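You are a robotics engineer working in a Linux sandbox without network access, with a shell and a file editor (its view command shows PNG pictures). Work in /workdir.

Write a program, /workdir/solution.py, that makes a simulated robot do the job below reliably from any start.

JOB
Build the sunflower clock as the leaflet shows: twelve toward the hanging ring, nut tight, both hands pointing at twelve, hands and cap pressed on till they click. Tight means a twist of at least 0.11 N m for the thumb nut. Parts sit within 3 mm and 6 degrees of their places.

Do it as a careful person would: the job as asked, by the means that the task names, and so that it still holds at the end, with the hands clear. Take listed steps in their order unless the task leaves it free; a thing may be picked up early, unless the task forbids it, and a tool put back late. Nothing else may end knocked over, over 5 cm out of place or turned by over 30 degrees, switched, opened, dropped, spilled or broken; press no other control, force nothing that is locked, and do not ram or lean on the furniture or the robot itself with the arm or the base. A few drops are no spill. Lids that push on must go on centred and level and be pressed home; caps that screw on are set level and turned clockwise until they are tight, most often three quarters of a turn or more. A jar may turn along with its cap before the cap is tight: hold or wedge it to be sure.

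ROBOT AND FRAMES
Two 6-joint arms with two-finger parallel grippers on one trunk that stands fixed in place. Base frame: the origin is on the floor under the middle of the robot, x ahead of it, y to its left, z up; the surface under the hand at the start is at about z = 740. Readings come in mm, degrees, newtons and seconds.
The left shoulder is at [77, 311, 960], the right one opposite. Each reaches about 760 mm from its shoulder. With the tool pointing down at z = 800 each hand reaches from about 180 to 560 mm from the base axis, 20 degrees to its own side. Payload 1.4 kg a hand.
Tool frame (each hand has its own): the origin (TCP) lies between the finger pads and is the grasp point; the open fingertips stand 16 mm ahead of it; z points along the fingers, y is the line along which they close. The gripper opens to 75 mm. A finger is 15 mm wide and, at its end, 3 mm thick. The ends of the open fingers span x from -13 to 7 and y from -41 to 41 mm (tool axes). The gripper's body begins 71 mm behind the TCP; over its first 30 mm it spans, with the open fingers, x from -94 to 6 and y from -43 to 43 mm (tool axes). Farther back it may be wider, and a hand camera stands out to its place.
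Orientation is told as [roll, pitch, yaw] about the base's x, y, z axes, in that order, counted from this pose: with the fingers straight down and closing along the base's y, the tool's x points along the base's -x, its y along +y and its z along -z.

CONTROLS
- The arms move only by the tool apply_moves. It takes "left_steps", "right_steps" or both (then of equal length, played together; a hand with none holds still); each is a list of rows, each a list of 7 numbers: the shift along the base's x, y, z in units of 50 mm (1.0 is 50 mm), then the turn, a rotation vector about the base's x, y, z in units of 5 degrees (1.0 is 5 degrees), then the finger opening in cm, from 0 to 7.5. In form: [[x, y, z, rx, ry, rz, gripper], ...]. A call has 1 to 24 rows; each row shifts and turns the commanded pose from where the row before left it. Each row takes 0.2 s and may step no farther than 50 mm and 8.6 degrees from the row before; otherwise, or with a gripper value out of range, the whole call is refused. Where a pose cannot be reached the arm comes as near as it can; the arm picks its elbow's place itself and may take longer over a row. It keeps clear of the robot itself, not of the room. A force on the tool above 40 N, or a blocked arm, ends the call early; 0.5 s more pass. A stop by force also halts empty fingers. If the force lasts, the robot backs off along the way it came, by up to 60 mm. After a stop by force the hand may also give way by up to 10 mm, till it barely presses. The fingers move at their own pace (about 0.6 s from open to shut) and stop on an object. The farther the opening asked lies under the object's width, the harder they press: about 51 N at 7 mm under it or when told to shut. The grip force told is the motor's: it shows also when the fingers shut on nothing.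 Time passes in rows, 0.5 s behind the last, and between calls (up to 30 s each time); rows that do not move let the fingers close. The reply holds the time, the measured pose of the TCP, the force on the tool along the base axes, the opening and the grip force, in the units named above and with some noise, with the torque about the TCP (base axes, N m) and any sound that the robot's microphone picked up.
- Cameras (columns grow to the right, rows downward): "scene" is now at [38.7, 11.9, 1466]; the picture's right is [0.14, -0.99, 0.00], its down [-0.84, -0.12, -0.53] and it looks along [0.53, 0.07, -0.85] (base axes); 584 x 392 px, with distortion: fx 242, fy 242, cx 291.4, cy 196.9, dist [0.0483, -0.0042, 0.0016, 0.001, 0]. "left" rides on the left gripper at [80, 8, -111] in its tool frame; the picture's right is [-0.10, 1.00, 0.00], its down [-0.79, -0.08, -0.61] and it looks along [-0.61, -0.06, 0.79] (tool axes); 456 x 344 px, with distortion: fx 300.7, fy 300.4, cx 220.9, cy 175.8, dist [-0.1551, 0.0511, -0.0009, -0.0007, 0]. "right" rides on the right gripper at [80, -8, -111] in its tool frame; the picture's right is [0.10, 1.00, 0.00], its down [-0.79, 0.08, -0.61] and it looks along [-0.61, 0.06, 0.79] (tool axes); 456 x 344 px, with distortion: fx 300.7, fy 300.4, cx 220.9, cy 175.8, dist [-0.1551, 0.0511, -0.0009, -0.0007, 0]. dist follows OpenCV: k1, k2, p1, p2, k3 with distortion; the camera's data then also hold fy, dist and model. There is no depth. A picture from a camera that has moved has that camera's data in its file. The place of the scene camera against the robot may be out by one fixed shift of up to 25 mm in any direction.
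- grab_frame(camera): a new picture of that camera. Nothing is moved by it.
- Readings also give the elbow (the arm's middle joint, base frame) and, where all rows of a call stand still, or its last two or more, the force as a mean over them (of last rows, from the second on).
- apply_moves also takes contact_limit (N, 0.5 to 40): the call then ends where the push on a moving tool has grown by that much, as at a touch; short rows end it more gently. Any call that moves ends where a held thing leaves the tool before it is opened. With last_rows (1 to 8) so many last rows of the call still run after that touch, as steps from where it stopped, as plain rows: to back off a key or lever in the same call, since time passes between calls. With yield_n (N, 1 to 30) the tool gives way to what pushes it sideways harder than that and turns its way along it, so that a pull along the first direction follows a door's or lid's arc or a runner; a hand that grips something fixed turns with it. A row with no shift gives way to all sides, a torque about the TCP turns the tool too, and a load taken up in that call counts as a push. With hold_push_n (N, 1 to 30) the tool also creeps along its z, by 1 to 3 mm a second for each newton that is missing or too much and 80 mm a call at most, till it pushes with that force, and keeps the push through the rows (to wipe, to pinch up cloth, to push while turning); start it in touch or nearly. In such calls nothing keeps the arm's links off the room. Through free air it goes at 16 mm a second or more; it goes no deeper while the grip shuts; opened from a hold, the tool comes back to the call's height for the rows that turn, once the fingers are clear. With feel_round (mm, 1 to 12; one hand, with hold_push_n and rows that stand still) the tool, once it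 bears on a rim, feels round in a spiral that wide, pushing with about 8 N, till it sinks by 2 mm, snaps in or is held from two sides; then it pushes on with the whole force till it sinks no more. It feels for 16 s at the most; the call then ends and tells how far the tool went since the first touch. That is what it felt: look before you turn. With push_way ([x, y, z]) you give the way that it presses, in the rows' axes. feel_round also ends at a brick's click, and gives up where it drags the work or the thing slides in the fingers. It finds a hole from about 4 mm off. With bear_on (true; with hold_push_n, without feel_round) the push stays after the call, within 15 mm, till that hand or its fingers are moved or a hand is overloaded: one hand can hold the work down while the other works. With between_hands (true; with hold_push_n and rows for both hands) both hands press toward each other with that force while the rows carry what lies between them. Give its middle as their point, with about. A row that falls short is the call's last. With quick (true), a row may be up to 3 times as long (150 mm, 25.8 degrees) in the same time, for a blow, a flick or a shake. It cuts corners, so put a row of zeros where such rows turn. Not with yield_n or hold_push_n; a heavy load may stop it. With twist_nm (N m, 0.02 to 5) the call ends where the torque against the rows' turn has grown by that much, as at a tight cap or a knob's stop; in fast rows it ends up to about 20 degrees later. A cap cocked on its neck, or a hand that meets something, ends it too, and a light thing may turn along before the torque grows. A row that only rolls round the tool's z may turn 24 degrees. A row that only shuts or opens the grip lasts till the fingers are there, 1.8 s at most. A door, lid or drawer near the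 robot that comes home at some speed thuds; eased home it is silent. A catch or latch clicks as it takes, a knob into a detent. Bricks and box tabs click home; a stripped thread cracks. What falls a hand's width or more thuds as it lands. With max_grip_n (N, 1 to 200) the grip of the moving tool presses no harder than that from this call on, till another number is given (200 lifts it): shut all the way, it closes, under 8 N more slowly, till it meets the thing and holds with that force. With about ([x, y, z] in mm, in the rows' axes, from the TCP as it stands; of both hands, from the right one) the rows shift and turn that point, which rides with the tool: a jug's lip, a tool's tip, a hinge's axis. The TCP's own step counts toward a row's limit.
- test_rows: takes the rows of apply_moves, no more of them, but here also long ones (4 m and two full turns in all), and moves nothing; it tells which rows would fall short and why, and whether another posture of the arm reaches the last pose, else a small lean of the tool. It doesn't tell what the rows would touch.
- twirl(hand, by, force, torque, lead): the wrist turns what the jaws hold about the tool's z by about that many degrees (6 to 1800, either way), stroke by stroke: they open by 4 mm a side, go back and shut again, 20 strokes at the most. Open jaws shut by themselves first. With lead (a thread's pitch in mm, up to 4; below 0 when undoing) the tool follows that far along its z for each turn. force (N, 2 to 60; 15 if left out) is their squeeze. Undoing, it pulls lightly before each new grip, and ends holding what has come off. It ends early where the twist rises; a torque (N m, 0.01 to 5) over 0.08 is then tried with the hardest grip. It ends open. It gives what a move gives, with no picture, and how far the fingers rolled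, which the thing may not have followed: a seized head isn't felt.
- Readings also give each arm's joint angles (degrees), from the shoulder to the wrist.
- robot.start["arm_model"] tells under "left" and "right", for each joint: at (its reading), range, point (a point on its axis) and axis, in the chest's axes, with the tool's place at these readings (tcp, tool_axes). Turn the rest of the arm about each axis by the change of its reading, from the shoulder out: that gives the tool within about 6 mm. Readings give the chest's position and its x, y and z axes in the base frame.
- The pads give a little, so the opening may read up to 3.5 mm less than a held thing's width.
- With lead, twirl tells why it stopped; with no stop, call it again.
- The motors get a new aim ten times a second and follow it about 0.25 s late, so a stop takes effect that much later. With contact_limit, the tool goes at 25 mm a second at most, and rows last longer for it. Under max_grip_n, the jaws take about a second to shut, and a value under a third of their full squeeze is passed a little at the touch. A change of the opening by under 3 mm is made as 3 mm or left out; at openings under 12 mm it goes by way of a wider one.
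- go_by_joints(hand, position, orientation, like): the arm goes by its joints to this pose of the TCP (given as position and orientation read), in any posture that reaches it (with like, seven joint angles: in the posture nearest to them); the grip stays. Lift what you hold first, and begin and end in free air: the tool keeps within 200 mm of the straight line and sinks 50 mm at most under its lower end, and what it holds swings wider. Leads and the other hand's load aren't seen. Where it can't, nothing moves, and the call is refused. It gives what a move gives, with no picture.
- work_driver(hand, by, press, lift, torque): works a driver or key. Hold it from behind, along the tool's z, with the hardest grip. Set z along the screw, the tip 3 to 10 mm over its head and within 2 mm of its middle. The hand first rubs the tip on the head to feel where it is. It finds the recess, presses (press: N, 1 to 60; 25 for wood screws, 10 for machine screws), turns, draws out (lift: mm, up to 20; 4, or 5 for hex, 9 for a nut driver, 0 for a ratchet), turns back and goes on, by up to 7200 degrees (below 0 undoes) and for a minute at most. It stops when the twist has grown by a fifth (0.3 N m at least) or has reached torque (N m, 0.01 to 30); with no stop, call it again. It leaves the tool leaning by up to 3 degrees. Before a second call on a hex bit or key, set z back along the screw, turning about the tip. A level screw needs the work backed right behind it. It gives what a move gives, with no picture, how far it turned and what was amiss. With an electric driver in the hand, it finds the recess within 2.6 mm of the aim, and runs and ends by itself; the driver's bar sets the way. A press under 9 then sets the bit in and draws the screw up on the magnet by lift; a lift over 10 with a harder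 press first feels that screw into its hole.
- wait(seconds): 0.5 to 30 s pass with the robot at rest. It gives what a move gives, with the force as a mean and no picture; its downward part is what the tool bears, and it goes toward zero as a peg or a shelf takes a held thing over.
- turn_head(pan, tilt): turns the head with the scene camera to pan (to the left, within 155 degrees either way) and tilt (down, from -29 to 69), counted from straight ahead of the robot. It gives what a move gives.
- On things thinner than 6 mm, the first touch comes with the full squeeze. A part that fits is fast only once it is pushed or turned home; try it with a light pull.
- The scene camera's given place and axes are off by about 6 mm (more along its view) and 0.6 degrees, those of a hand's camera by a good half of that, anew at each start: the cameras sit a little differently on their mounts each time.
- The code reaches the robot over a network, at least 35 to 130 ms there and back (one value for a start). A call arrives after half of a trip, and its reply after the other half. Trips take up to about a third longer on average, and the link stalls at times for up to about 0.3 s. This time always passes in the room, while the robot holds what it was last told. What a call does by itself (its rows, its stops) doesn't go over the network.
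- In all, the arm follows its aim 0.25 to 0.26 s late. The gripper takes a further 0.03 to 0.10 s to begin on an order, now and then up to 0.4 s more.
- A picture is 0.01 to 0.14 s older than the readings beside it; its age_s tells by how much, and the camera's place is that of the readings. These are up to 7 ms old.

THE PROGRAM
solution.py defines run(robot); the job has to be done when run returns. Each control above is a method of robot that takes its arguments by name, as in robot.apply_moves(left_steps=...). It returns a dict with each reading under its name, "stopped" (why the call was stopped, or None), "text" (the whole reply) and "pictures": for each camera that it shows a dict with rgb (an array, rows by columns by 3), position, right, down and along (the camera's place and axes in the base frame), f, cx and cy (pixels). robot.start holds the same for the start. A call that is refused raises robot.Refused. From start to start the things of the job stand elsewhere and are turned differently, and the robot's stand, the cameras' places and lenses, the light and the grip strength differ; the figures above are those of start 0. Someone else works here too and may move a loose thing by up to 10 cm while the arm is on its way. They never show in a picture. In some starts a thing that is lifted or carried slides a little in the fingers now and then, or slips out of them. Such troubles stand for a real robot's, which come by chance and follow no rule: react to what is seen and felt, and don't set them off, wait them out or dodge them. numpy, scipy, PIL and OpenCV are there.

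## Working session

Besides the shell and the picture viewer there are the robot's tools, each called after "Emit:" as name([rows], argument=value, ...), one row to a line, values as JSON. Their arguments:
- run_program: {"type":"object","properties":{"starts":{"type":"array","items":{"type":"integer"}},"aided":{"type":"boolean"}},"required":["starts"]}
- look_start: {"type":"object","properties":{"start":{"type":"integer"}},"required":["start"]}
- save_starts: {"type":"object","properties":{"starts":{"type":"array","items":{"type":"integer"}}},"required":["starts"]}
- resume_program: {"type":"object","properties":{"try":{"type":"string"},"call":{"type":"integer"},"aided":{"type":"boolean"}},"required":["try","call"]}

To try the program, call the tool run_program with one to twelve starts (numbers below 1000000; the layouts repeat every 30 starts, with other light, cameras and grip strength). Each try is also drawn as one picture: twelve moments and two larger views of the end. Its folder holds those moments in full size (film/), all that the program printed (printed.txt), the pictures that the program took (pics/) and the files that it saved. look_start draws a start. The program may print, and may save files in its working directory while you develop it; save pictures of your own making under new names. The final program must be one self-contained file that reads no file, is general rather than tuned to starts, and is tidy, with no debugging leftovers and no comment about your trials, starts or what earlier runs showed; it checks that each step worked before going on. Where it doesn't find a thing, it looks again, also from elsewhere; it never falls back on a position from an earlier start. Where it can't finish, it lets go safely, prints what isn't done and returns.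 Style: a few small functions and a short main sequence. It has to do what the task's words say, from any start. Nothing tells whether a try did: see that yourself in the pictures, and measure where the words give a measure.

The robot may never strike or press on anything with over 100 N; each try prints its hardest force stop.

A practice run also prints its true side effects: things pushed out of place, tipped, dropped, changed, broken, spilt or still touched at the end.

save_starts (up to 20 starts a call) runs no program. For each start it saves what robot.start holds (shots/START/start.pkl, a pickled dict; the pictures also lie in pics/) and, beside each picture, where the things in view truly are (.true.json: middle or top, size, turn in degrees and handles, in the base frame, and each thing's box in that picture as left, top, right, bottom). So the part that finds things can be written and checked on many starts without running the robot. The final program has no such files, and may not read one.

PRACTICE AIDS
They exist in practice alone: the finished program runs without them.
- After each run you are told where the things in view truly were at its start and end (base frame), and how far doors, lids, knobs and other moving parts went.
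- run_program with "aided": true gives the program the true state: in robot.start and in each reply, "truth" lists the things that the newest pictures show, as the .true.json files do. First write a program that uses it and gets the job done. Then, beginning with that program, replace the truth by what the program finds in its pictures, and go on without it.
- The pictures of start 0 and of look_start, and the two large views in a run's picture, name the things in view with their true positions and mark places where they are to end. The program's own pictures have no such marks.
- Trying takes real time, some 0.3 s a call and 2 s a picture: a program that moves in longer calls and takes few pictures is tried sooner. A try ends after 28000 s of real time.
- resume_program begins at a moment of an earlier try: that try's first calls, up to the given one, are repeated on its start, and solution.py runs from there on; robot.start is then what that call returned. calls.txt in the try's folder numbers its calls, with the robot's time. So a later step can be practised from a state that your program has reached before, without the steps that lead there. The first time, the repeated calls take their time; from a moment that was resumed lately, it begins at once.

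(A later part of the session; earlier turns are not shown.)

View /tmp/m.png

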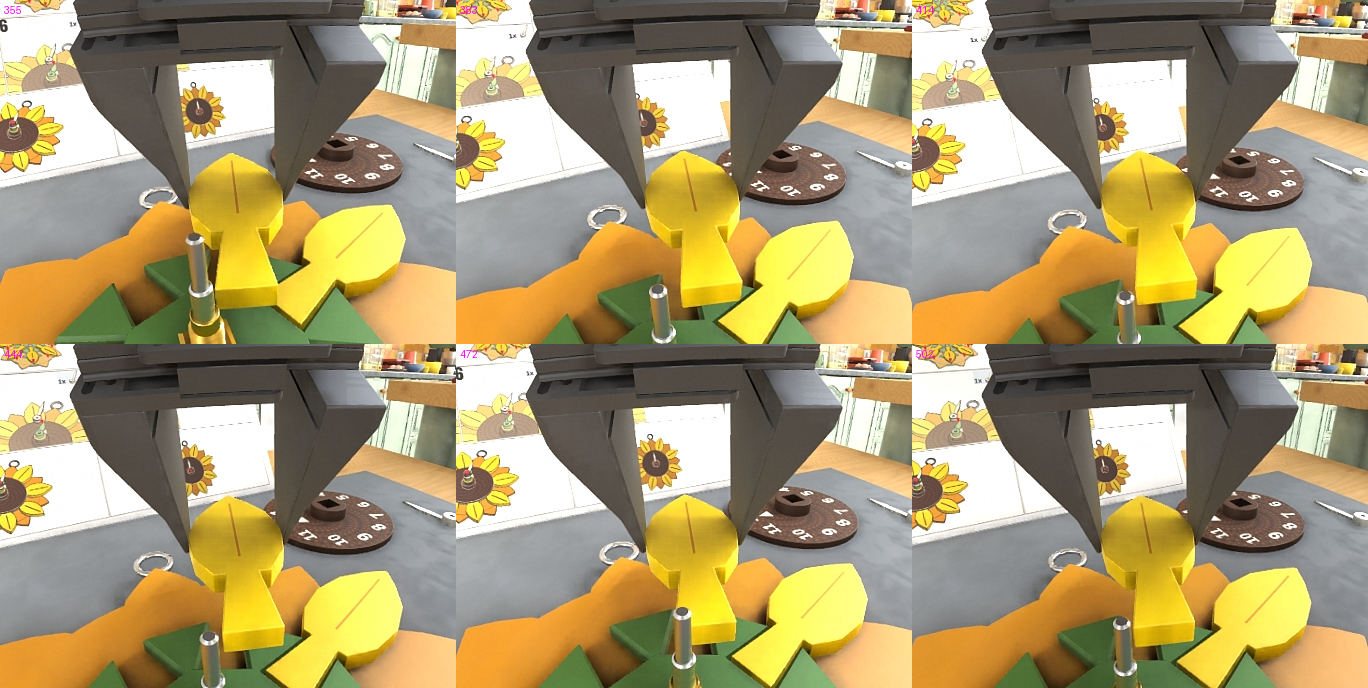

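Emit:
run_program(starts=[183,198,190], aided=true)

```text
start 183: the program ran to its end; ended at 1519 s after 1344 calls; force stops 0; side effects: none; picture: runs/051_start183/film.png
truly, at the start (base frame, mm): clock back middle [567.0, 105.0, 794.0], turned -90.0 degrees; wooden petal middle [293.0, 266.0, 745.0], turned -101.0 degrees; wooden petal middle [446.0, 323.0, 754.0], turned 146.0 degrees; wooden petal middle [585.0, 329.0, 754.0], turned 90.0 degrees; wooden petal middle [687.0, 330.0, 754.0], turned 99.0 degrees; wooden petal middle [232.0, -40.0, 745.0], turned 49.0 degrees; wooden petal middle [510.0, -119.0, 754.0], turned -90.0 degrees; wooden petal middle [531.0, 465.0, 754.0], turned 91.0 degrees; wooden petal middle [678.0, 508.0, 754.0], turned 39.0 degrees; seed face middle [627.0, -144.0, 758.0], turned -2.0 degrees; thumb nut middle [477.0, 511.0, 753.0], turned 90.0 degrees; hour hand middle [461.0, -230.0, 753.0], turned -90.0 degrees; end cap middle [349.0, 418.0, 746.0], turned 106.0 degrees; sunflower clock parts board middle [555.0, 105.0, 744.0], turned -90.0 degrees
truly, at the end (base frame, mm): clock back middle [456.0, 47.0, 794.0], turned -89.0 degrees; wooden petal middle [522.0, 15.0, 778.0], turned -23.0 degrees; wooden petal middle [521.0, 80.0, 778.0], turned 24.0 degrees; wooden petal middle [412.0, 124.0, 778.0], turned 112.0 degrees; wooden petal middle [367.0, 77.0, 778.0], turned 159.0 degrees; wooden petal middle [477.0, -33.0, 778.0], turned -68.0 degrees; wooden petal middle [412.0, -32.0, 778.0], turned -113.0 degrees; wooden petal middle [476.0, 125.0, 778.0], turned 69.0 degrees; wooden petal middle [367.0, 13.0, 778.0], turned -157.0 degrees; seed face middle [444.0, 46.0, 792.0],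 turned -90.0 degrees; thumb nut middle [444.0, 46.0, 805.0], turned 134.0 degrees; hour hand middle [460.0, 47.0, 817.0], turned -89.0 degrees; minute hand middle [470.0, 47.0, 828.0], turned -89.0 degrees; end cap middle [444.0, 46.0, 839.0], turned 45.0 degrees; coffee bean beaker middle [340.0, -650.0, 920.0], turned 90.0 degrees; sponge middle [485.0, -555.0, 896.0]
Missed: the right arm was stopped (stopped (right hand): the held thing left the tool; the commanded pose is now the measured one).
Missed: the petal does not sit right.
Missed: the petal does not sit right.
Missed: the petal is not where it was.
Missed: the thumb nut was not caught.
The clock is built.
calls 1344 sim 1519.1 real 2265 cpu 95

start 198: the program ran to its end; ended at 1536 s after 1265 calls; force stops 0; side effects: none; picture: runs/051_start198/film.png
truly, at the start (base frame, mm): clock back middle [563.0, 109.0, 794.0], turned -90.0 degrees; wooden petal middle [379.0, 368.0, 754.0], turned 151.0 degrees; wooden petal middle [504.0, 333.0, 754.0], turned 90.0 degrees; wooden petal middle [579.0, 333.0, 754.0], turned 90.0 degrees; wooden petal middle [654.0, 333.0, 754.0], turned 90.0 degrees; wooden petal middle [355.0, -36.0, 751.0], turned 152.0 degrees; wooden petal middle [506.0, -115.0, 754.0], turned -90.0 degrees; wooden petal middle [579.0, 458.0, 754.0], turned 90.0 degrees; wooden petal middle [675.0, 510.0, 754.0], turned 163.0 degrees; seed face middle [626.0, -131.0, 758.0], turned -90.0 degrees; thumb nut middle [500.0, 421.0, 753.0], turned -162.0 degrees; hour hand middle [457.0, -226.0, 753.0], turned -90.0 degrees; end cap middle [404.0, 480.0, 755.0], turned 142.0 degrees; sunflower clock parts board middle [550.0, 109.0, 744.0], turned -90.0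 degrees
truly, at the end (base frame, mm): clock back middle [411.0, 81.0, 793.0], turned -91.0 degrees; wooden petal middle [475.0, 48.0, 779.0], turned -24.0 degrees; wooden petal middle [477.0, 113.0, 779.0], turned 23.0 degrees; wooden petal middle [432.0, 159.0, 778.0], turned 67.0 degrees; wooden petal middle [321.0, 115.0, 774.0], turned 157.0 degrees; wooden petal middle [428.0, 3.0, 777.0], turned -71.0 degrees; wooden petal middle [365.0, 2.0, 775.0], turned -113.0 degrees; wooden petal middle [368.0, 160.0, 776.0], turned 112.0 degrees; wooden petal middle [320.0, 49.0, 774.0], turned -157.0 degrees; seed face middle [398.0, 82.0, 790.0], turned -90.0 degrees; thumb nut middle [398.0, 82.0, 804.0], turned 143.0 degrees; hour hand middle [413.0, 81.0, 816.0], turned -91.0 degrees; minute hand middle [423.0, 81.0, 827.0], turned -91.0 degrees; end cap middle [397.0, 82.0, 838.0], turned 77.0 degrees; coffee bean beaker middle [340.0, -650.0, 920.0], turned 90.0 degrees; sponge middle [485.0, -555.0, 896.0]
Missed: the face did not go over the pin.
Missed: the hour hand is not where it was.
The clock is built.
calls 1265 sim 1536.2 real 2350 cpu 94

start 190: the program ran to its end; ended at 1327 s after 1160 calls; force stops 0; side effects: none; picture: runs/051_start190/film.png
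truly, at the start (base frame, mm): clock back middle [567.0, 105.0, 794.0], turned -90.0 degrees; wooden petal middle [360.0, 269.0, 750.0], turned 138.0 degrees; wooden petal middle [359.0, 469.0, 750.0], turned -131.0 degrees; wooden petal middle [585.0, 329.0, 754.0], turned 90.0 degrees; wooden petal middle [660.0, 329.0, 754.0], turned 90.0 degrees; wooden petal middle [358.0, -126.0, 751.0], turned 22.0 degrees; wooden petal middle [425.0, -323.0, 753.0], turned 93.0 degrees; wooden petal middle [571.0, 484.0, 754.0], turned 92.0 degrees; wooden petal middle [671.0, 465.0, 754.0], turned 152.0 degrees; seed face middle [605.0, -144.0, 758.0], turned -25.0 degrees; thumb nut middle [503.0, 517.0, 753.0], turned -36.0 degrees; hour hand middle [461.0, -230.0, 753.0], turned -90.0 degrees; minute hand middle [581.0, -255.0, 753.0], turned -90.0 degrees; end cap middle [457.0, 356.0, 755.0], turned 133.0 degrees; sponge middle [485.0, -555.0, 896.0]; sunflower clock parts board middle [555.0, 105.0, 744.0], turned -90.0 degrees
truly, at the end (base frame, mm): clock back middle [454.0, 49.0, 794.0], turned -88.0 degrees; wooden petal middle [521.0, 19.0, 778.0], turned -20.0 degrees; wooden petal middle [518.0, 84.0, 778.0], turned 25.0 degrees; wooden petal middle [471.0, 128.0, 778.0], turned 69.0 degrees; wooden petal middle [360.0, 79.0, 778.0], turned 160.0 degrees; wooden petal middle [476.0, -27.0, 778.0], turned -65.0 degrees; wooden petal middle [412.0, -31.0, 778.0], turned -110.0 degrees; wooden petal middle [406.0, 126.0, 778.0], turned 114.0 degrees; wooden petal middle [365.0, 13.0, 778.0], turned -155.0 degrees; seed face middle [441.0, 48.0, 792.0], turned -88.0 degrees; thumb nut middle [441.0, 49.0, 805.0], turned -84.0 degrees; hour hand middle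 [457.0, 49.0, 817.0], turned -88.0 degrees; minute hand middle [467.0, 50.0, 828.0], turned -88.0 degrees; end cap middle [441.0, 49.0, 839.0], turned 86.0 degrees; coffee bean beaker middle [340.0, -650.0, 920.0], turned 90.0 degrees; sponge middle [485.0, -555.0, 896.0]
Missed: the left arm was stopped (stopped in row 6 (left hand): the held thing left the tool; the commanded pose is now the measured one).
Missed: the left arm was stopped (stopped in row 6 (left hand): the held thing left the tool; the commanded pose is now the measured one).
The clock is built.
calls 1160 sim 1327.3 real 2029 cpu 86
```

```bash
cd /workdir; cp /tmp/final050.py solution.py; grep -n "MISSED" runs/051_*/say.txt | cut -c1-170; grep -n "seated False" -B2 runs/051_start183/say.txt | cut -c1-190; echo; grep "clock \[" runs/051_start183/say.txt | grep -o "share [0-9.]*" | awk '{print $2}' | tr '\n' ' '; echo; grep "edge" runs/051_start183/say.txt | grep -o "^\[[0-9]* \| sh [0-9.]*" | tr -d '\n' | tr '[' '\n' | awk '$3<0.62{printf "%s:%s ",$1,$3}'
```

```text
runs/051_start183/say.txt:52:[69 101s]   MISSED in set_down the right arm was stopped (stopped (right hand): the held thing left the tool; the commanded pose is now the m
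runs/051_start183/say.txt:135:[182 221s]   MISSED in mount the petal does not sit right
runs/051_start183/say.txt:297:[409 421s]   MISSED in mount the petal does not sit right
runs/051_start183/say.txt:507:[680 702s]   MISSED in locate the petal is not where it was
runs/051_start183/say.txt:666:[885 923s]   MISSED in pick the thumb nut was not caught
runs/051_start190/say.txt:147:[189 220s]   MISSED in set_down the left arm was stopped (stopped in row 6 (left hand): the held thing left the tool; the commanded pose is 
runs/051_start190/say.txt:544:[714 753s]   MISSED in approach the left arm was stopped (stopped in row 6 (left hand): the held thing left the tool; the commanded pose is 
runs/051_start198/say.txt:525:[670 772s]   MISSED in set_face the face did not go over the pin
runs/051_start198/say.txt:809:[1039 1291s]   MISSED in sight the hour hand is not where it was
132-[179 218s] mount  R [ 32.5 -78.5   0.  -67.5]
133-[182 221s]   clock [442.5  47.3 773.6   2.9] d [-1.4 -0.2  2.9  0.1 -0.2  0.2] tilt 0.21 share 0.9 true [456.0, 46.0, 794.0] -88.0 tilt 0
134:[182 221s]   seated False petal [ 1.7 -4.8  0.6 -0.5  8.8  0.3] share 0.9 TRUE [ 1.2 -5.2  3. ] yaw 0 tilt 11
--
294-[406 418s] mount  L [ 78.5 -32.5   0.  -22.5]
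295-[409 421s]   clock [447.3  43.6 775.6   2.6] d [ 0.   0.4  2.6 -0.1 -0.1 -0.2] tilt 0.27 share 0.94 true [456.0, 46.0, 794.0] -88.0 tilt 0
296:[409 421s]   seated False petal [ 2.6 -0.5  0.1  0.2  0.  -0.4] share 1.0 TRUE [ 2.9 -0.9  0. ] yaw -0 tilt 0
--
711-[945 976s] strays 
712-[948 979s]   clock [446.2  43.8 773.    1.2] d [-1.1 -0.3 -0.1  0.2  0.2 -0.3] tilt 0.31 share 0.84 true [457.0, 46.0, 794.0] -89.0 tilt 0
713:[948 979s]   seated False petal [ 1.9 -0.6  0.2 -0.8  0.2 -1.3] share 1.0 TRUE [ 1.3 -1.6  0. ] yaw -2 tilt 0
--
991-[1330 1497s] strays 
992-[1333 1500s]   clock [446.2  45.7 773.4   1. ] d [ 1.   1.9  0.3  0.1  0.1 -0. ] tilt 0.34 share 0.82 true [456.0, 47.0, 794.0] -89.0 tilt 0
993:[1333 1500s]   seated False petal [ 1.9 -0.6  0.1 -0.7  0.5 -1.3] share 0.95 TRUE [ 1.3 -1.6  0. ] yaw -2 tilt 0

0.96 0.97 0.98 0.97 0.9 0.94 0.93 0.92 0.96 0.93 0.95 0.99 0.9 0.92 0.88 0.9 0.9 0.83 0.94 0.95 0.96 0.97 0.9 0.87 0.77 0.72 0.8 0.85 0.87 0.85 0.84 0.85 0.77 0.88 0.85 0.84 0.78 0.96 0.91 0.97 0.79 0.82 0.79 
: 631:0.59 632:0.59 633:0.59 634:0.59 635:0.59 636:0.59 
```

```bash
cd /workdir; cat src/c_vision.py
```

```text
# ---------------------------------------------------------------- seeing

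def ramp(value, zero, one):
    return np.clip((value - zero) / (one - zero), 0, 1)


TINTS = {  # how much a hue, saturation and brightness look like each colour, from 0 to 1
    "yellow": lambda h, s, v: ramp(s * h, 8, 38) * (0.4 + 0.6 * ramp(h, 34, 42)) * ramp(h, 88, 70) * ramp(v, 0.1, 0.35),
    "green": lambda h, s, v: ramp(h, 50, 90) * ramp(h, 180, 150) * ramp(s, 0.1, 0.28),
    "orange": lambda h, s, v: ramp(h, 70, 48) * ramp(h, 10, 22) * ramp(s, 0.15, 0.85),
    "brass": lambda h, s, v: ramp(h, 70, 52) * ramp(h, 28, 38) * ramp(s, 0.3, 0.75) * ramp(v, 1.3, 0.5),
    "brown": lambda h, s, v: ramp(h, 44, 28) * ramp(h, -25, -5) * ramp(s, 0.08, 0.3) * ramp(v, 0.8, 0.45),
    "red": lambda h, s, v: ramp(abs(h), 20, 6) * ramp(s, 0.25, 0.65),
    "white": lambda h, s, v: ramp(v, 0.3, 1.0) * ramp(s, 0.45, 0.2),
    "grey": lambda h, s, v: ramp(s, 0.32, 0.2) * ramp(v, 0.15, 0.22) * ramp(v, 0.66, 0.56),
    "dark": lambda h, s, v: ramp(v, 0.6, 0.15) * ramp(s, 0.8, 0.3),
    "hole": lambda h, s, v: 1 - v ** 0.4,
}


def tint(rgb, colour):
    h, s, v = np.moveaxis(cv2.cvtColor(np.float32(rgb), cv2.COLOR_RGB2HSV), -1, 0)
    return TINTS[colour](wrap(h - 90) + 90, s, v)


def white_balance(picture):
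    rgb = picture["rgb"] / 255
    grey = rgb[(tint(rgb, "grey") > 0.5) & (rgb.max(2) > 0.3)]
    return np.median(grey[:, 1:2] / grey, axis=0) if len(grey) > 500 else np.ones(3)


def camera_pose(picture):
    pose = frame(picture["position"])
    pose[:3, :3] = Rotation.from_matrix(np.c_[picture["right"], picture["down"], picture["along"]]).as_matrix()
    return pose


class View:
    """A picture, the pose it was taken from, and the (shape, pose) pairs known to stand in it."""

    def __init__(self, picture, gains, pose, things=()):
        rgb = np.float32(picture["rgb"]) / 255
        self.rgb = np.float32(np.clip(rgb * (gains + (1 - gains) * ramp(rgb, 0.9, 1)), 0, 1))
        self.focal = np.array([picture["f"], picture.get("fy", picture["f"])])
        self.centre = np.array([picture["cx"], picture["cy"]])
        self.distortion = picture.get("dist", np.zeros(5))
        self.pose, self.things = pose, list(things)

    @property
    def eye(self):
        return self.pose[:3, 3]

    def project(self, points):
        local = carry(inv(self.pose), points)
        x, y = np.moveaxis(np.clip(local[..., :2] / np.maximum(local[..., 2:], 1e-3), -3, 3), -1, 0)
        k1, k2, p1, p2, k3 = self.distortion
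        rr = np.minimum(x * x + y * y, 3)
        scale = 1 + rr * (k1 + rr * (k2 + rr * k3))
        return np.stack([x * scale + 2 * p1 * x * y + p2 * (rr + 2 * x * x),
                         y * scale + 2 * p2 * x * y + p1 * (rr + 2 * y * y)], -1) * self.focal + self.centre

    def sample(self, pixels):
        return cv2.remap(self.rgb, np.float32(pixels), None, cv2.INTER_CUBIC,
                         borderMode=cv2.BORDER_REPLICATE).clip(0, 1)

    def covers(self, pixels):
        return np.all((pixels > 4) & (pixels < np.array(self.rgb.shape[1::-1]) - 5), axis=-1)

    def cast(self, points, extra=()):
        """Along the rays through the points: how far behind each the first thing lies, and its colour."""
        rays = points - self.eye
        ways = unit(rays)
        depth, colour = np.full(len(rays), np.inf), np.full(len(rays), "", "U8")
        for shape, pose in [*self.things, *extra]:
            eye = carry(inv(pose), self.eye)
            near = np.flatnonzero((ways @ (self.eye - pose[:3, 3])) ** 2 > eye @ eye - shape.radius ** 2)
            distance, hit = shape.cast(eye, ways[near] @ pose[:3, :3])
            first = distance < depth[near]
            depth[near[first]], colour[near[first]] = distance[first], hit[first]
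        return depth - norm(rays, axis=1), colour

    def look_up(self, points, room=-8):
        """The colours at a 2-D array of points, and which of them are in view with some room behind them."""
        pixels = self.project(points)
        free = self.cast(points.reshape(-1, 3))[0].reshape(points.shape[:2]) > room
        return self.sample(pixels), self.covers(pixels) & free


def outline(view, shape, pose):
    """The marks on a shape's visible outline, with their colours and outward normals in the picture."""
    points = carry(pose, shape.marks[:, :3])
    way, one, other = (shape.marks[:, i:i + 3] @ pose[:3, :3].T for i in (3, 6, 9))
    rays = points - view.eye
    index = np.flatnonzero(((one * rays).sum(1) * (other * rays).sum(1) < 0) & view.covers(view.project(points)))
    points, rays, way = points[index], rays[index], way[index]
    out = unit(np.cross(rays, way))
    out *= (np.sign((out * (one + other)[index]).sum(1)) * (rays @ view.pose[:3, 2]) / view.focal[0])[:, None]
    colours = shape.colours[shape.marks[index, 12].astype(int)]
    keep = np.isin(colours, [*TINTS, "metal"])
    for offset, allowance in ((-2.5, 10), (-1, 4), (1, 10), (3, 10)):
        behind, seen = view.cast(points + offset * out, [(shape, pose)])
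        keep &= ((seen == colours) == (offset < 0)) & (behind > -allowance - 3 * norm(offset * out, axis=1))
    pixels = view.project(points)
    normals = unit(view.project(points + 0.1 * way) - pixels)[:, ::-1] * [1, -1]
    normals *= np.sign((normals * (view.project(points + out) - pixels)).sum(1))[:, None]
    return shape.marks[index[keep], :3], colours[keep], pixels[keep], normals[keep]


def find_edges(view, colours, pixels, normals, reach):
    """Along each normal: the offset in pixels at which the colour ends, and how sure that is."""
    steps = np.arange(-reach - 3, reach + 3.01, 0.5)
    lines = pixels[:, None] + steps[:, None] * normals[:, None]
    strips = sum(view.sample(lines + k * normals[:, None, ::-1] * [1, -1]) for k in (-1, 0, 1)) / 3
    drop = np.full(strips.shape[:2], 0.12)
    for colour in set(colours) - {"metal"}:
        own = tint(strips[colours == colour], colour)
        drop[colours == colour] = -6.3 * gaussian_filter1d(own, 2.5, axis=1, order=1)
    slope = norm(gaussian_filter1d(strips, 1.2, axis=1, order=1), axis=2)
    peak = (slope >= np.roll(slope, 1, 1)) & (slope > np.roll(slope, -1, 1)) & (abs(steps) <= reach)
    best = (peak * drop * np.sqrt(slope) * np.exp(-0.5 * (steps / reach) ** 2)).argmax(1).clip(1, len(steps) - 2)
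    row = np.arange(len(best))
    before, at, after = (slope[row, best + k] for k in (-1, 0, 1))
    fine = np.clip((before - after) / np.minimum(before - 2 * at + after, -1e-9), -1, 1) / 4
    return steps[best] + fine, ramp(drop[row, best], 0.02, 0.16) * ramp(at, 0.003, 0.012) * peak[row, best]


def edge_terms(view, shape, pose, reach):
    """Per outline mark: how it moves with the pose, how far off it is, and its weight."""
    marks, colours, pixels, normals = outline(view, shape, pose)
    if len(marks) == 0:
        return np.zeros((0, 8))
    slopes = rates(lambda change: (view.project(carry(nudge(pose, change), marks)) * normals).sum(1), np.zeros(6))
    return np.column_stack([slopes, *find_edges(view, colours, pixels, normals, reach)])


def fit(view, shape, guess, slack, reaches=(12, 8, 5, 3, 2, 2), axes=np.eye(4), first_step=np.zeros(3)):
    """The pose near a guess that lays the shape's outline on the picture's edges, and the share that agrees.

    The slack tells how far the pose may stray along and round some axes that are fixed to the shape.
    """
    stray = rates(lambda change: gap(axes, nudge(np.eye(4), change) @ axes) / slack, np.zeros(6))
    pose, pull = frame(first_step) @ guess, stray.T @ stray
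    for reach in reaches:
        terms = edge_terms(view, shape, pose, reach)
        if len(terms) < 12:
            return pose, 0.0
        slopes, offsets, sure = terms[:, :6], terms[:, 6], terms[:, 7]
        change, back = np.zeros(6), gap(pose, guess)
        for scale in np.geomspace(reach, reach / 5, 6):
            weights = sure / (1 + ((offsets - slopes @ change) / scale) ** 2) ** 2
            change = np.linalg.solve(slopes.T @ (slopes * weights[:, None]) + pull,
                                     slopes.T @ (weights * offsets) + pull @ back)
        pose = nudge(pose, change)
    return pose, float(np.mean((sure > 0.2) & (abs(offsets - slopes @ change) < 1)))


def fit_round(view, shape, guess, slack, axes=np.eye(4)):
    """A close fit at the guess or, if that agrees clearly less, the best of some looser fits round it."""
    pose, share = fit(view, shape, guess, slack, (4, 3, 2, 2), axes)
    if share > 0.8:
        return pose, share
    steps = box((-4, 0, 4), (-4, 0, 4)) @ view.pose[:3, :2].T
    other = max((fit(view, shape, guess, slack, (10, 6, 4, 2, 2), axes, step) for step in steps), key=second)
    return other if other[1] > share + 0.12 else (pose, share)


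def stencil(shape, colour, yaw, slant, step):
    """What a shape covers of a plan view, seen at a slant, and a band round that."""
    solids = [carry(frame(yaw=yaw), points) for own, points in shape.solids if own == colour]
    flat = [(points[:, :2] + points[:, 2:] * slant) / step for points in solids]
    band = max(2, round(6 / step))
    half = int(max(abs(points).max() for points in flat)) + band + 2
    inner = np.zeros((2 * half + 1, 2 * half + 1), np.uint8)
    for points in flat:
        cv2.fillConvexPoly(inner, cv2.convexHull(np.int32((points + half) * 16)), 1, shift=4)
    grown = cv2.dilate(inner, cv2.getStructuringElement(cv2.MORPH_ELLIPSE, (2 * band + 1, 2 * band + 1)))
    return np.float32(inner), np.float32(grown - inner)


def search(view, shape, colour, yaws, middle, half, step):
    """Yields (score, pose), best first, where the picture, laid flat, has a patch of that colour and shape."""
    x, y = np.meshgrid(*(np.arange(-reach, reach, step) for reach in half))
    points = np.stack([x, y, 0 * x], -1) + middle
    rgb, seen = view.look_up(points, 15)
    seen = cv2.erode(np.float32(seen), np.ones((5, 5)))
    wide = np.ones((int(shape.points[:, 1].max() / step) * 2 + 5,) * 2)
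    own = cv2.morphologyEx(np.float32(tint(rgb, colour) * seen), cv2.MORPH_TOPHAT, wide)
    ray = middle - view.eye
    scores = []
    for yaw in yaws:
        means = []
        for mask in stencil(shape, colour, yaw, ray[:2] / max(-ray[2], 20), step):
            total, area = (cv2.filter2D(image, -1, mask, borderType=cv2.BORDER_CONSTANT) for image in (own, seen))
            means.append((total / np.maximum(area, 0.5), area / mask.sum()))
        scores.append((means[0][0] - means[1][0]) * ramp(means[0][1], 0.2, 0.8) * ramp(means[1][1], 0.1, 0.5))
    best, turn = np.max(scores, 0), np.argmax(scores, 0)
    while best.max() > 0:
        at = np.unravel_index(best.argmax(), best.shape)
        pose = frame(points[at], yaws[turn[at]])
        yield float(best[at]), pose
        best[norm(carry(inv(pose), points) / (1.3, 0.8, 1), axis=2) < shape.radius] = 0


Sighting = namedtuple("Sighting", "pose score part")


def closer_look(view, part, pose, slack, reaches):
    """Fits a part to a patch of its colour, in each way that it may lie there."""
    guesses = [(part, pose)] + [(part, pose @ frame((10, 0, 0), 180))] * (part is PETAL)
    if part is CAP:
        guesses += [(CAP_ON_SIDE, pose @ frame(yaw=yaw)) for yaw in range(0, 360, 30)]
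    pose, share, part = max(((*fit(view, kind.shape, guess, slack, reaches), kind) for kind, guess in guesses),
                            key=lambda one: one[1] + 0.05 * one[2].upright)
    if part is CAP:
        red = view.sample(view.project(carry(pose, [lathe((radius, 12)) for radius in (1, 2, 3, 4)])))[..., 0]
        part = CAP_ON_TOP if red.min() < 0.57 * np.percentile(red, 75) else CAP  # its hole is dark
    if part is FACE:
        pose, match = toward_twelve(view, pose)
        share *= ramp(match, 0.2, 0.5)
    return Sighting(pose, share, part)


def spot(view, part, middle, half, step, count, resting):
    """The likeliest few sightings of a part; resting(pose) tells the height and slack it has there."""
    found = []
    reaches = np.geomspace(2 + max(6, part.shape.radius / 7) * view.focal[0] / norm(middle - view.eye), 2, 5)
    for score, pose in itertools.islice(search(view, part.shape, part.colour, part.yaws, middle, half, step), count):
        height, slack = resting(pose)
        ray = pose[:3, 3] - view.eye
        seen = closer_look(view, part, frame(ray * (height - pose[2, 3]) / ray[2]) @ pose, slack, reaches)
        found.append(seen._replace(score=min(2 * score, 1) * seen.score))
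    return sorted(found, key=second, reverse=True)


def turned_like(clock, other):
    """The star looks the same every 45 degrees: of those poses, the one that points most like another."""
    return clock @ frame(yaw=45 * round(wrap(heading(other) - heading(clock)) / 45))


def toward_ring(view, clock):
    """A clock pose, turned so that it points at the hanging ring if that stands out."""
    circles = np.array([lathe((radius, 0)) + RING for radius in (12, 5, 19)])
    shifted = np.vstack([circles + (x, y, 0) for x in (-2, 0, 2) for y in (-2, 0, 2)])

    def contrast(pose):
        rgb, seen = view.look_up(carry(pose, shifted))
        on, inside, outside = np.moveaxis(rgb[..., 2].reshape(9, 3, -1), 1, 0)
        return max(np.mean(on - np.maximum(inside, outside), axis=1).max() * seen.mean(), 0.03)

    return max((clock @ frame(yaw=yaw) for yaw in range(0, 360, 45)), key=contrast)


@functools.cache
def dial():
    """Points in rings round the face, and how light its numerals and its pointer make each."""
    drawing, font = np.zeros((700, 700), np.float32), cv2.FONT_HERSHEY_SIMPLEX
    for hour in range(1, 13):
        width, height = cv2.getTextSize(str(hour), font, 2.6, 10)[0]
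        x, y = 350 + 258 * np.sin(hour * np.pi / 6), 350 - 258 * np.cos(hour * np.pi / 6)
        cv2.putText(drawing, str(hour), (int(x - width / 2) + 3, int(y + height / 2) - 4), font, 2.6, 1, 10)
    cv2.fillConvexPoly(drawing, np.array([(350, 145), (325, 190), (375, 190)]), 1)
    points = np.array([lathe((radius, 5.5), sides=720) for radius in range(28, 63)])
    pixels = np.float32(350 - 5 * points[..., 1::-1])
    light = cv2.remap(cv2.GaussianBlur(drawing, (0, 0), 5), pixels, None, cv2.INTER_LINEAR)
    return points, light - light.mean()


def toward_twelve(view, face):
    """A face pose, turned so that it points at the twelve, and how well the numerals match."""
    points, drawn = dial()
    rgb, seen = view.look_up(carry(face, points))
    light = (rgb[..., 2] - rgb[..., 2][seen].sum() / max(seen.sum(), 1)) * seen
    match = np.fft.irfft(np.fft.rfft(light) * np.fft.rfft(drawn).conj()).sum(0)
    return face @ frame(yaw=match.argmax() / 2), match.max() / (norm(light) * norm(drawn) + 1e-9)
```

```bash
cd /workdir; sed -n '/^\[3[6-9][0-9] \|^\[40[0-9] /p' runs/051_start183/say.txt | cut -c1-135 | tail -32; echo; sed -n '495,560p' runs/051_start198/say.txt | cut -c1-175
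```

```text
[361 394s]      edge [ 3.42 -1.06  0.  ] 0.0 z 9.95 sh 0.85 lag [ 0.1  0.9 -0.2 -1.4  0.7 -0.7] F [-8.9  4.7  1.3]
[363 395s]      edge [ 1.74 -0.78  0.  ] 0.0 z 9.99 sh 0.85 lag [ 0.   0.9 -0.2 -1.4  0.8 -0.7] F [-8.6  4.9 -0.1]
[365 396s]      edge [ 1.36 -0.61  0.  ] 0.0 z 10.07 sh 0.86 lag [ 0.   0.9 -0.3 -1.3  0.9 -0.7] F [-7.7  5.5 -0.3]
[367 397s]      edge [ 1.15 -0.53  0.  ] 0.0 z 10.05 sh 0.9 lag [-0.   0.9 -0.2 -1.3  0.9 -0.6] F [-5.2  3.5  1.1]
[369 398s]      edge [ 0.97 -0.58  0.  ] 0.0 z 10.14 sh 0.88 lag [ 0.   0.9 -0.2 -1.2  0.8 -0.6] F [-3.9  2.1  0.7]
[371 400s]      edge [ 0.34 -0.42 -2.  ] 0.0 z 10.09 sh 0.86 lag [-0.   1.3 -0.1 -0.4 -0.5 -0.6] F [-1.   0.5  0.9]
[373 401s]      edge [-3.37  1.71  0.  ] 0.0 z 10.1 sh 0.84 lag [ 0.   1.3 -0.2  1.3 -0.7 -0.6] F [ 2.  -2.5  1.7]
[375 402s]      edge [-3.08  1.51 -2.  ] 0.0 z 9.44 sh 0.84 lag [-0.   1.5 -0.3  0.8 -0.8 -0.6] F [-3.7  1.8  0.4]
[377 403s]      edge [ 0.23 -0.49 -2.  ] 0.0 z 8.43 sh 0.85 lag [-0.1  1.6 -0.1 -0.9 -0.8 -0.6] F [-4.2  3.2  1.9]
[379 404s]      edge [ 1.02 -0.27 -2.  ] 0.0 z 5.67 sh 0.86 lag [-0.   1.6 -0.2 -1.1  0.5 -0.5] F [-6.1  3.3  1.9]
[381 405s]      edge [ 1.47 -0.56 -2.  ] 0.0 z 4.13 sh 0.84 lag [ 0.1  1.6 -0.1 -1.2  0.5 -0.6] F [-4.1  2.3  1.3]
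[382 405s]   lower -> True
[383 406s]      edge [ 0.66 -0.51  0.  ] 0.0 z 4.15 sh 0.87 lag [-0.1  1.6 -0.3 -0.7  0.5 -0.5] F [-1.6  1.   1.4]
[385 407s]      edge [-2.    0.93  0.  ] 0.0 z 3.44 sh 0.83 lag [ 0.   1.5 -0.2  1.1 -0.6 -0.5] F [ 1.8 -2.   1.3]
[387 408s]      edge [-1.56  0.65  0.  ] 0.0 z 2.91 sh 0.87 lag [-0.1  1.6 -0.4  0.9 -0.5 -0.5] F [-5.7  1.9  1.6]
[389 410s]      edge [ 1.38 -0.32  0.  ] 0.0 z 2.78 sh 0.85 lag [-0.   1.5 -0.2 -0.6  0.6 -0.5] F [-4.3  2.2  1.2]
[391 411s]      edge [ 1.04 -0.06  0.  ] 0.0 z 1.42 sh 0.87 lag [-0.   1.4 -0.2 -0.9  0.8 -0.6] F [-5.   2.5  1.7]
[393 412s]      edge [ 1.38 -0.3   0.  ] 0.0 z 1.56 sh 0.85 lag [ 0.   1.4 -0.1 -1.   0.8 -0.6] F [-2.9  2.   1.5]
[395 413s]      edge [ 0.33 -0.28 -2.  ] 0.0 z 0.78 sh 0.85 lag [-0.   1.5 -0.2 -1.2  0.7 -0.6] F [-7.7  4.1  2.8]
[397 414s]      edge [ 0.43 -0.36 -2.  ] 0.0 z 0.66 sh 0.85 lag [ 0.   1.7 -0.2 -1.3  0.6 -0.5] F [-6.4  4.   2.1]
[399 415s]      edge [ 0.33 -0.37 -2.  ] 0.0 z 0.56 sh 0.83 lag [ 0.   2.  -0.2 -1.3 -0.6 -0.6] F [-6.   3.6  3.6]
[401 416s]      edge [ 0.29 -0.33 -2.  ] 0.0 z 0.37 sh 0.84 lag [-0.1  2.2 -0.2 -1.3 -0.6 -0.5] F [-8.8  5.   3.8]
[403 417s]      edge [ 0.23 -0.29 -2.  ] 0.0 z 0.39 sh 0.86 lag [ 0.   2.4 -0.2 -1.3 -0.7 -0.5] F [-6.4  3.3  5.5]
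[405 418s]      edge [ 0.12 -0.28 -2.  ] 0.0 z -0.02 sh 0.84 lag [ 0.   2.6 -0.2 -0.6 -0.8 -0.5] F [-5.1  2.2  3.9]
[406 418s]   lower -> False
[406 418s] mount  L [ 78.5 -32.5   0.  -22.5]
[409 421s]   clock [447.3  43.6 775.6   2.6] d [ 0.   0.4  2.6 -0.1 -0.1 -0.2] tilt 0.27 share 0.94 true [456.0, 46.0, 794.0] -88.0 til
[409 421s]   seated False petal [ 2.6 -0.5  0.1  0.2  0.  -0.4] share 1.0 TRUE [ 2.9 -0.9  0. ] yaw -0 tilt 0
[409 421s]   MISSED in mount the petal does not sit right
[409 421s] free_hand  L

[638 738s]      edge [ -0.73  -0.47 -11.98] 0.0 z 47.23 sh 0.95 lag [-0.   2.1  0.1 -0.1  0.6 -0.5] F [-3.8 -4.4  4.1]
[639 739s]      edge [-3.91 -3.83 -5.05] 0.0 z 43.81 sh 0.95 lag [-0.   2.2  0.2  1.4 -0.2 -0.3] F [-4.4 -5.7  3. ]
[640 740s]      edge [-3.84 -3.67 -1.63] 0.0 z 42.36 sh 0.95 lag [-0.   2.2  0.2  2.1 -0.1 -0.2] F [-4.8 -5.9  2.5]
[641 741s]      edge [-4.02 -3.73 -0.18] 0.0 z 42.35 sh 0.95 lag [-0.   2.2  0.   2.3 -0.2 -0.2] F [-3.7 -4.2  2. ]
[642 742s]      edge [-3.7  -4.04 -0.17] 0.0 z 42.25 sh 0.95 lag [ 0.   2.2 -0.   2.3 -0.4 -0.1] F [-4.5 -5.7  2. ]
[643 743s]      edge [-3.69 -4.05 -7.07] 0.0 z 40.71 sh 0.95 lag [-0.1  2.8  0.1  1.8 -0.4  0. ] F [-5.2 -4.6  4.9]
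[645 746s]      edge [ 0.69  0.42 -6.08] 0.0 z 69.99 sh 0.95 lag [ 0.1  0.9  0.2 -1.8 -0.2  0.6] F [-3.9 -3.6  0.8]
[646 747s]      edge [1.16 2.42 0.  ] 0.0 z 71.95 sh 0.95 lag [-0.   0.9 -0.1 -1.2  0.6  0.4] F [-1.7  0.4  1.5]
[647 748s]      edge [-1.63 -0.97  0.  ] 0.0 z 71.83 sh 0.95 lag [-0.   0.9  0.   0.8  0.6  0.4] F [-2.3 -1.8  0.8]
[648 749s]      edge [-0.99 -1.51  0.  ] 0.0 z 70.64 sh 0.95 lag [ 0.   0.9 -0.   0.7 -0.3  0.4] F [-2.9 -2.1  0.9]
[649 750s]      edge [ 0.51  0.42 -8.49] 0.0 z 64.17 sh 0.95 lag [-0.   1.3  0.  -1.1 -0.4  0.4] F [-1.  -0.6  1.4]
[650 751s]      edge [-0.33 -0.42 -2.02] 0.0 z 62.94 sh 0.95 lag [ 0.   1.3  0.  -0.7 -0.4  0.4] F [-3.  -2.7  1.2]
[651 752s]      edge [-1.57 -1.23 -0.78] 0.0 z 59.81 sh 0.95 lag [-0.1  1.2 -0.1  0.9  0.5  0.4] F [-0.4 -0.7  0.3]
[652 753s]      edge [-0.26 -0.76 -7.65] 0.0 z 51.6 sh 0.95 lag [ 0.1  1.1  0.1 -1.5 -0.4  0.4] F [-3.3 -2.2  1.1]
[653 754s]      edge [ 0.65  0.85 -9.45] 0.0 z 48.54 sh 0.95 lag [-0.   1.7  0.  -0.7  0.4  0.4] F [-2.  -1.   2.2]
[654 754s]      edge [-3.33 -3.43 -6.39] 0.0 z 48.23 sh 0.95 lag [ 0.   2.4 -0.   1.1 -0.2  0.4] F [-2.8 -2.3  3.4]
[656 757s]      edge [ 2.42 -2.84 -8.95] 0.0 z 71.04 sh 0.95 lag [-0.2  1.   0.1 -1.2 -1.   0.5] F [-1.7 -1.9  1.7]
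[657 758s]      edge [ 2.74 -2.46  0.  ] 0.0 z 71.83 sh 0.95 lag [-0.1  1.   0.  -1.1 -0.7  0.5] F [-2.5 -3.2  1.2]
[658 759s]      edge [ 0.23 -1.11 -9.67] 0.0 z 62.15 sh 0.95 lag [-0.   1.2  0.  -1.2 -0.8  0.5] F [-3.2 -3.3  1.2]
[659 760s]      edge [ 1.03 -0.62 -9.99] 0.0 z 55.69 sh 0.95 lag [ 0.   1.5 -0.  -0.9 -0.8  0.5] F [-1.5 -1.3  1.5]
[660 761s]      edge [-0.89 -1.77 -3.52] 0.0 z 48.46 sh 0.95 lag [-0.   1.1  0.1  0.3 -0.7  0.5] F [-3.2 -4.2  1.2]
[661 762s]      edge [ 1.03 -0.05 -6.29] 0.0 z 46.21 sh 0.95 lag [ 0.   1.5 -0.  -0.9 -0.7  0.5] F [-2.1 -2.   2.2]
[662 763s]      edge [-1.28 -1.48 -4.04] 0.0 z 46.22 sh 0.95 lag [ 0.1  2.1 -0.   0.6 -0.5  0.5] F [ 0.2 -0.4  4.7]
[663 764s]      edge [-2.01 -0.63 -4.05] 0.0 z 45.9 sh 0.95 lag [-0.   2.5  0.1  0.7  0.7  0.5] F [-5.  -4.8  4.4]
[665 767s]      edge [ 0.55  4.36 -5.82] 0.0 z 77.48 sh 0.95 lag [ 0.1  1.7 -0.2 -1.   0.6 -0.8] F [ 0.1 -0.6  2.3]
[666 768s]      edge [-1.2   0.35 -5.31] 0.0 z 71.05 sh 0.95 lag [ 0.1  1.7 -0.1 -0.8  0.2 -0.8] F [0.3 0.4 2.3]
[667 769s]      edge [-0.07 -0.64 -8.88] 0.0 z 59.51 sh 0.95 lag [ 0.   1.4  0.1 -1.2 -0.3 -0.7] F [-0.8 -1.   2.2]
[668 770s]      edge [ 0.45  0.39 -7.34] 0.0 z 53.53 sh 0.95 lag [-0.   1.5 -0.2 -0.8 -0.3 -0.7] F [0.2 0.  1.9]
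[669 770s]      edge [ -0.42  -0.88 -11.36] 0.0 z 46.97 sh 0.95 lag [-0.   2.  -0.2 -0.2 -0.3 -0.5] F [-2.1 -1.4  3.2]
[670 772s]      edge [-2.68 -3.14 -4.8 ] 0.0 z 46.65 sh 0.95 lag [-0.1  2.6 -0.   1.1 -0.5 -0.6] F [-1.3 -3.1  5. ]
[670 772s]   MISSED in set_face the face did not go over the pin
[670 772s] free_hand  L
[672 774s] free_hand  R
[673 776s] set_down R [ 629.8 -129.3  747.1    1.3]
[680 788s] set_face 
[680 788s] strays 
[685 797s]   clock [403.9  79.8 771.1   0.2] d [-41.2  35.6  -2.   -0.1  -1.6  -2.5] tilt 1.69 share 0.81 true [414.0, 79.0, 793.0] -90.0 tilt 2
[685 797s]   seated False petal [ 3.4 -0.5 -0.2 -0.8  1.6  0.1] share 0.93 TRUE [ 1.5 -0.1  0. ] yaw -2 tilt 2
[685 797s]   seated True petal [ 1.1  1.1  0.1 -1.4 -0.8  0.6] share 0.89 TRUE [ 1.2  1.1 -2. ] yaw 0 tilt 2
[685 797s]   seated False petal [ 3.6 -0.2  0.3  0.6  1.3 -0.7] share 0.84 TRUE [ 2.8 -0.4  1. ] yaw -0 tilt 2
[685 797s]   seated True petal [ 0.6 -0.3  0.1  0.  -1.1 -0.1] share 0.88 TRUE [ 1.2 -1.1  1. ] yaw -0 tilt 2
[685 797s]   seated True petal [-0.5 -0.7  0.1  0.8 -0.7 -0.8] share 0.9 TRUE [-0.3 -0.6  0. ] yaw -2 tilt 2
[685 797s]   seated True petal [-0.8 -0.4 -0.4  1.  -0.  -0.1] share 0.89 TRUE [-0.7 -0.3 -2. ] yaw 0 tilt 2
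[685 797s]   seated True petal [-0.3  0.5  0.2 -1.9  3.8  1.9] share 0.84 TRUE [ 0.2  0.7 -4. ] yaw 0 tilt 2
[685 797s]   seated True petal [ 0.1  2.  -0.8 -1.1 -0.1  2. ] share 0.9 TRUE [ 0.1  1.6 -4. ] yaw 2 tilt 2
[690 807s]   clock [403.8  80.9 771.3   0.5] d [-0.1  1.1  0.1  0.   0.3  0.3] tilt 1.43 share 0.7 true [414.0, 79.0, 793.0] -90.0 tilt 2
[690 807s]   seated True petal [ 1.7 -0.7 -0.1 -0.7  0.3 -0.8] share 0.96 TRUE [ 1.5 -0.1  0. ] yaw -2 tilt 2
[690 807s]   seated True petal [ 1.7 -0.7  0.2 -1.3 -0.2 -1.1] share 0.84 TRUE [ 2.8 -0.4  1. ] yaw -0 tilt 2
[693 811s]   clock [404.   81.2 772.6   0.5] d [ 0.2  0.3  1.4  0.1 -0.3  0.1] tilt 1.78 share 0.78 true [414.0, 79.0, 793.0] -90.0 tilt 2
[693 811s]   errors [-0.3  0.4  0.2 -4.7 -0.3 -0.6 -0.  -0.6 -1.9] clock [403.4  79.6 772.3   0.5] tilt 1.25
[693 811s]   located clock back[403.4  79.6 772.3   0.5] tilt 1.25 true [414.0, 79.0, 793.0] -90.0 tilt 2
[693 811s] fetch  face[ 641.9 -130.3  756.6    0.9] [403.2  79.6 782.3   0.5]
[696 815s]   located face[ 636.  -131.3  745.5    4.3] tilt 0.27 true [636.0, -132.0, 758.0] -86.0 tilt 0
[696 815s]   -> set R tool[ 627.6 -134.2  766.8   19.4] lean 40 to[403.2  79.6 782.3   0.5]
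[696 815s] lift  face[ 636.  -131.3  745.5    4.3] R [ 627.6 -134.2  766.8 -160.6]
[698 818s]   sight face[ 637.3 -131.7  746.1    4.4] 0.98
[699 819s]      edge [  2.11   2.66 -13.93] 0.0 z -16.42 sh 0.98 lag [ 0.1  1.3 -0.  -1.2  0.9 -0.7] F [-4.1 -1.4  1.6]
[700 820s]      edge [2.64 2.58 0.  ] 0.0 z -14.76 sh 0.98 lag [ 0.1  1.4  0.  -1.5  0.5 -0.6] F [-4.6 -1.2  3. ]
[701 821s]      edge [0.74 0.38 0.  ] 0.0 z -14.01 sh 0.98 lag [ 0.   1.2  0.1 -1.1  0.7 -0.5] F [-4.4 -1.1  1.3]
[702 822s]      edge [-1.82  0.32  0.  ] 0.0 z -13.95 sh 0.98 lag [-0.   1.3 -0.1  1.   0.8 -0.6] F [-2.6 -0.7  1.3]
[703 823s]      edge [-1.01 -0.12  0.  ] 0.0 z -15.53 sh 0.98 lag [ 0.   1.3  0.1  0.6  0.7 -0.6] F [-4.3 -1.9  1.4]
[704 824s]      edge [ 0  0 -5] 0.0 z -16.65 sh 0.98 lag [-0.   1.7 -0.1 -1.   0.7 -0.6] F [-2.5 -0.8  2.1]
[705 825s]      edge [ 0  0 -5] 0.0 z -17.53 sh 0.98 lag [-0.   2.1 -0.  -0.8  0.7 -0.5] F [-4.4 -0.4  3.4]
[706 826s]      edge [ 0  0 -5] 0.0 z -17.97 sh 0.98 lag [ 0.   2.4  0.  -0.6  0.7 -0.6] F [-4.  -0.8  3.8]
[707 827s]   picked at [5.  0.7 8.9] w 34.6 F [-5.3 -1.5  4.7]
[708 827s]   hold [11.7 -0.2 19.2] d [ 0.1 -0.6 -1.2  0.1  0.1 -0.1] share 0.79 at [ 637.  -131.7  746.1    4.4] tilt 0.11 true [636.0, -131.0, 758.0] -86.0 tilt 0
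```

```bash
cd /workdir; ls; ls dev src 2>/dev/null; cmp solution.py /tmp/final050.py && echo same; wc -l src/* dev/src/* 2>/dev/null
```

```text
dev
pics
runs
shots
solution.py
src
start0
dev:
an1.py
build.py
cal1.py
cal2.py
cal3.py
cal4.py
cal5.py
capsee.py
capsee2.py
clockcal.pkl
crop.py
dq.py
drags.py
drift.py
e1.py
e10.py
e11.py
e12.py
e13.py
e14.py
e15.py
e16.py
e17.py
e2.py
e3.py
e4.py
e5.py
e6.py
e7.py
e8.py
e9.py
ed.py
em.py
ends.py
facecal.pkl
facefit.py
far.py
fit0.py
fits.py
glare.py
hi.sh
holdz.py
kin.py
kin0.py
leans.py
lib.py
mock.py
mont.py
nutz.py
pecks.py
push_sim.py
pushes.py
ring.py
say.sh
shim.py
slid.py
slid2.py
slid3.py
st.py
starterr.pkl
stiff.py
t1.py
t2.py
t3.py
traces.py
track.py
track2.py
truecam.py
ts.py
ts2.py
tsurvey.py
twists.py
util.py
verify.py

src:
a_geometry.py
b_shapes.py
c_vision.py
d_arm.py
e_bench.py
f_steps.py
same
  135 src/a_geometry.py
  117 src/b_shapes.py
  276 src/c_vision.py
  202 src/d_arm.py
  435 src/e_bench.py
  432 src/f_steps.py
 1597 total
```

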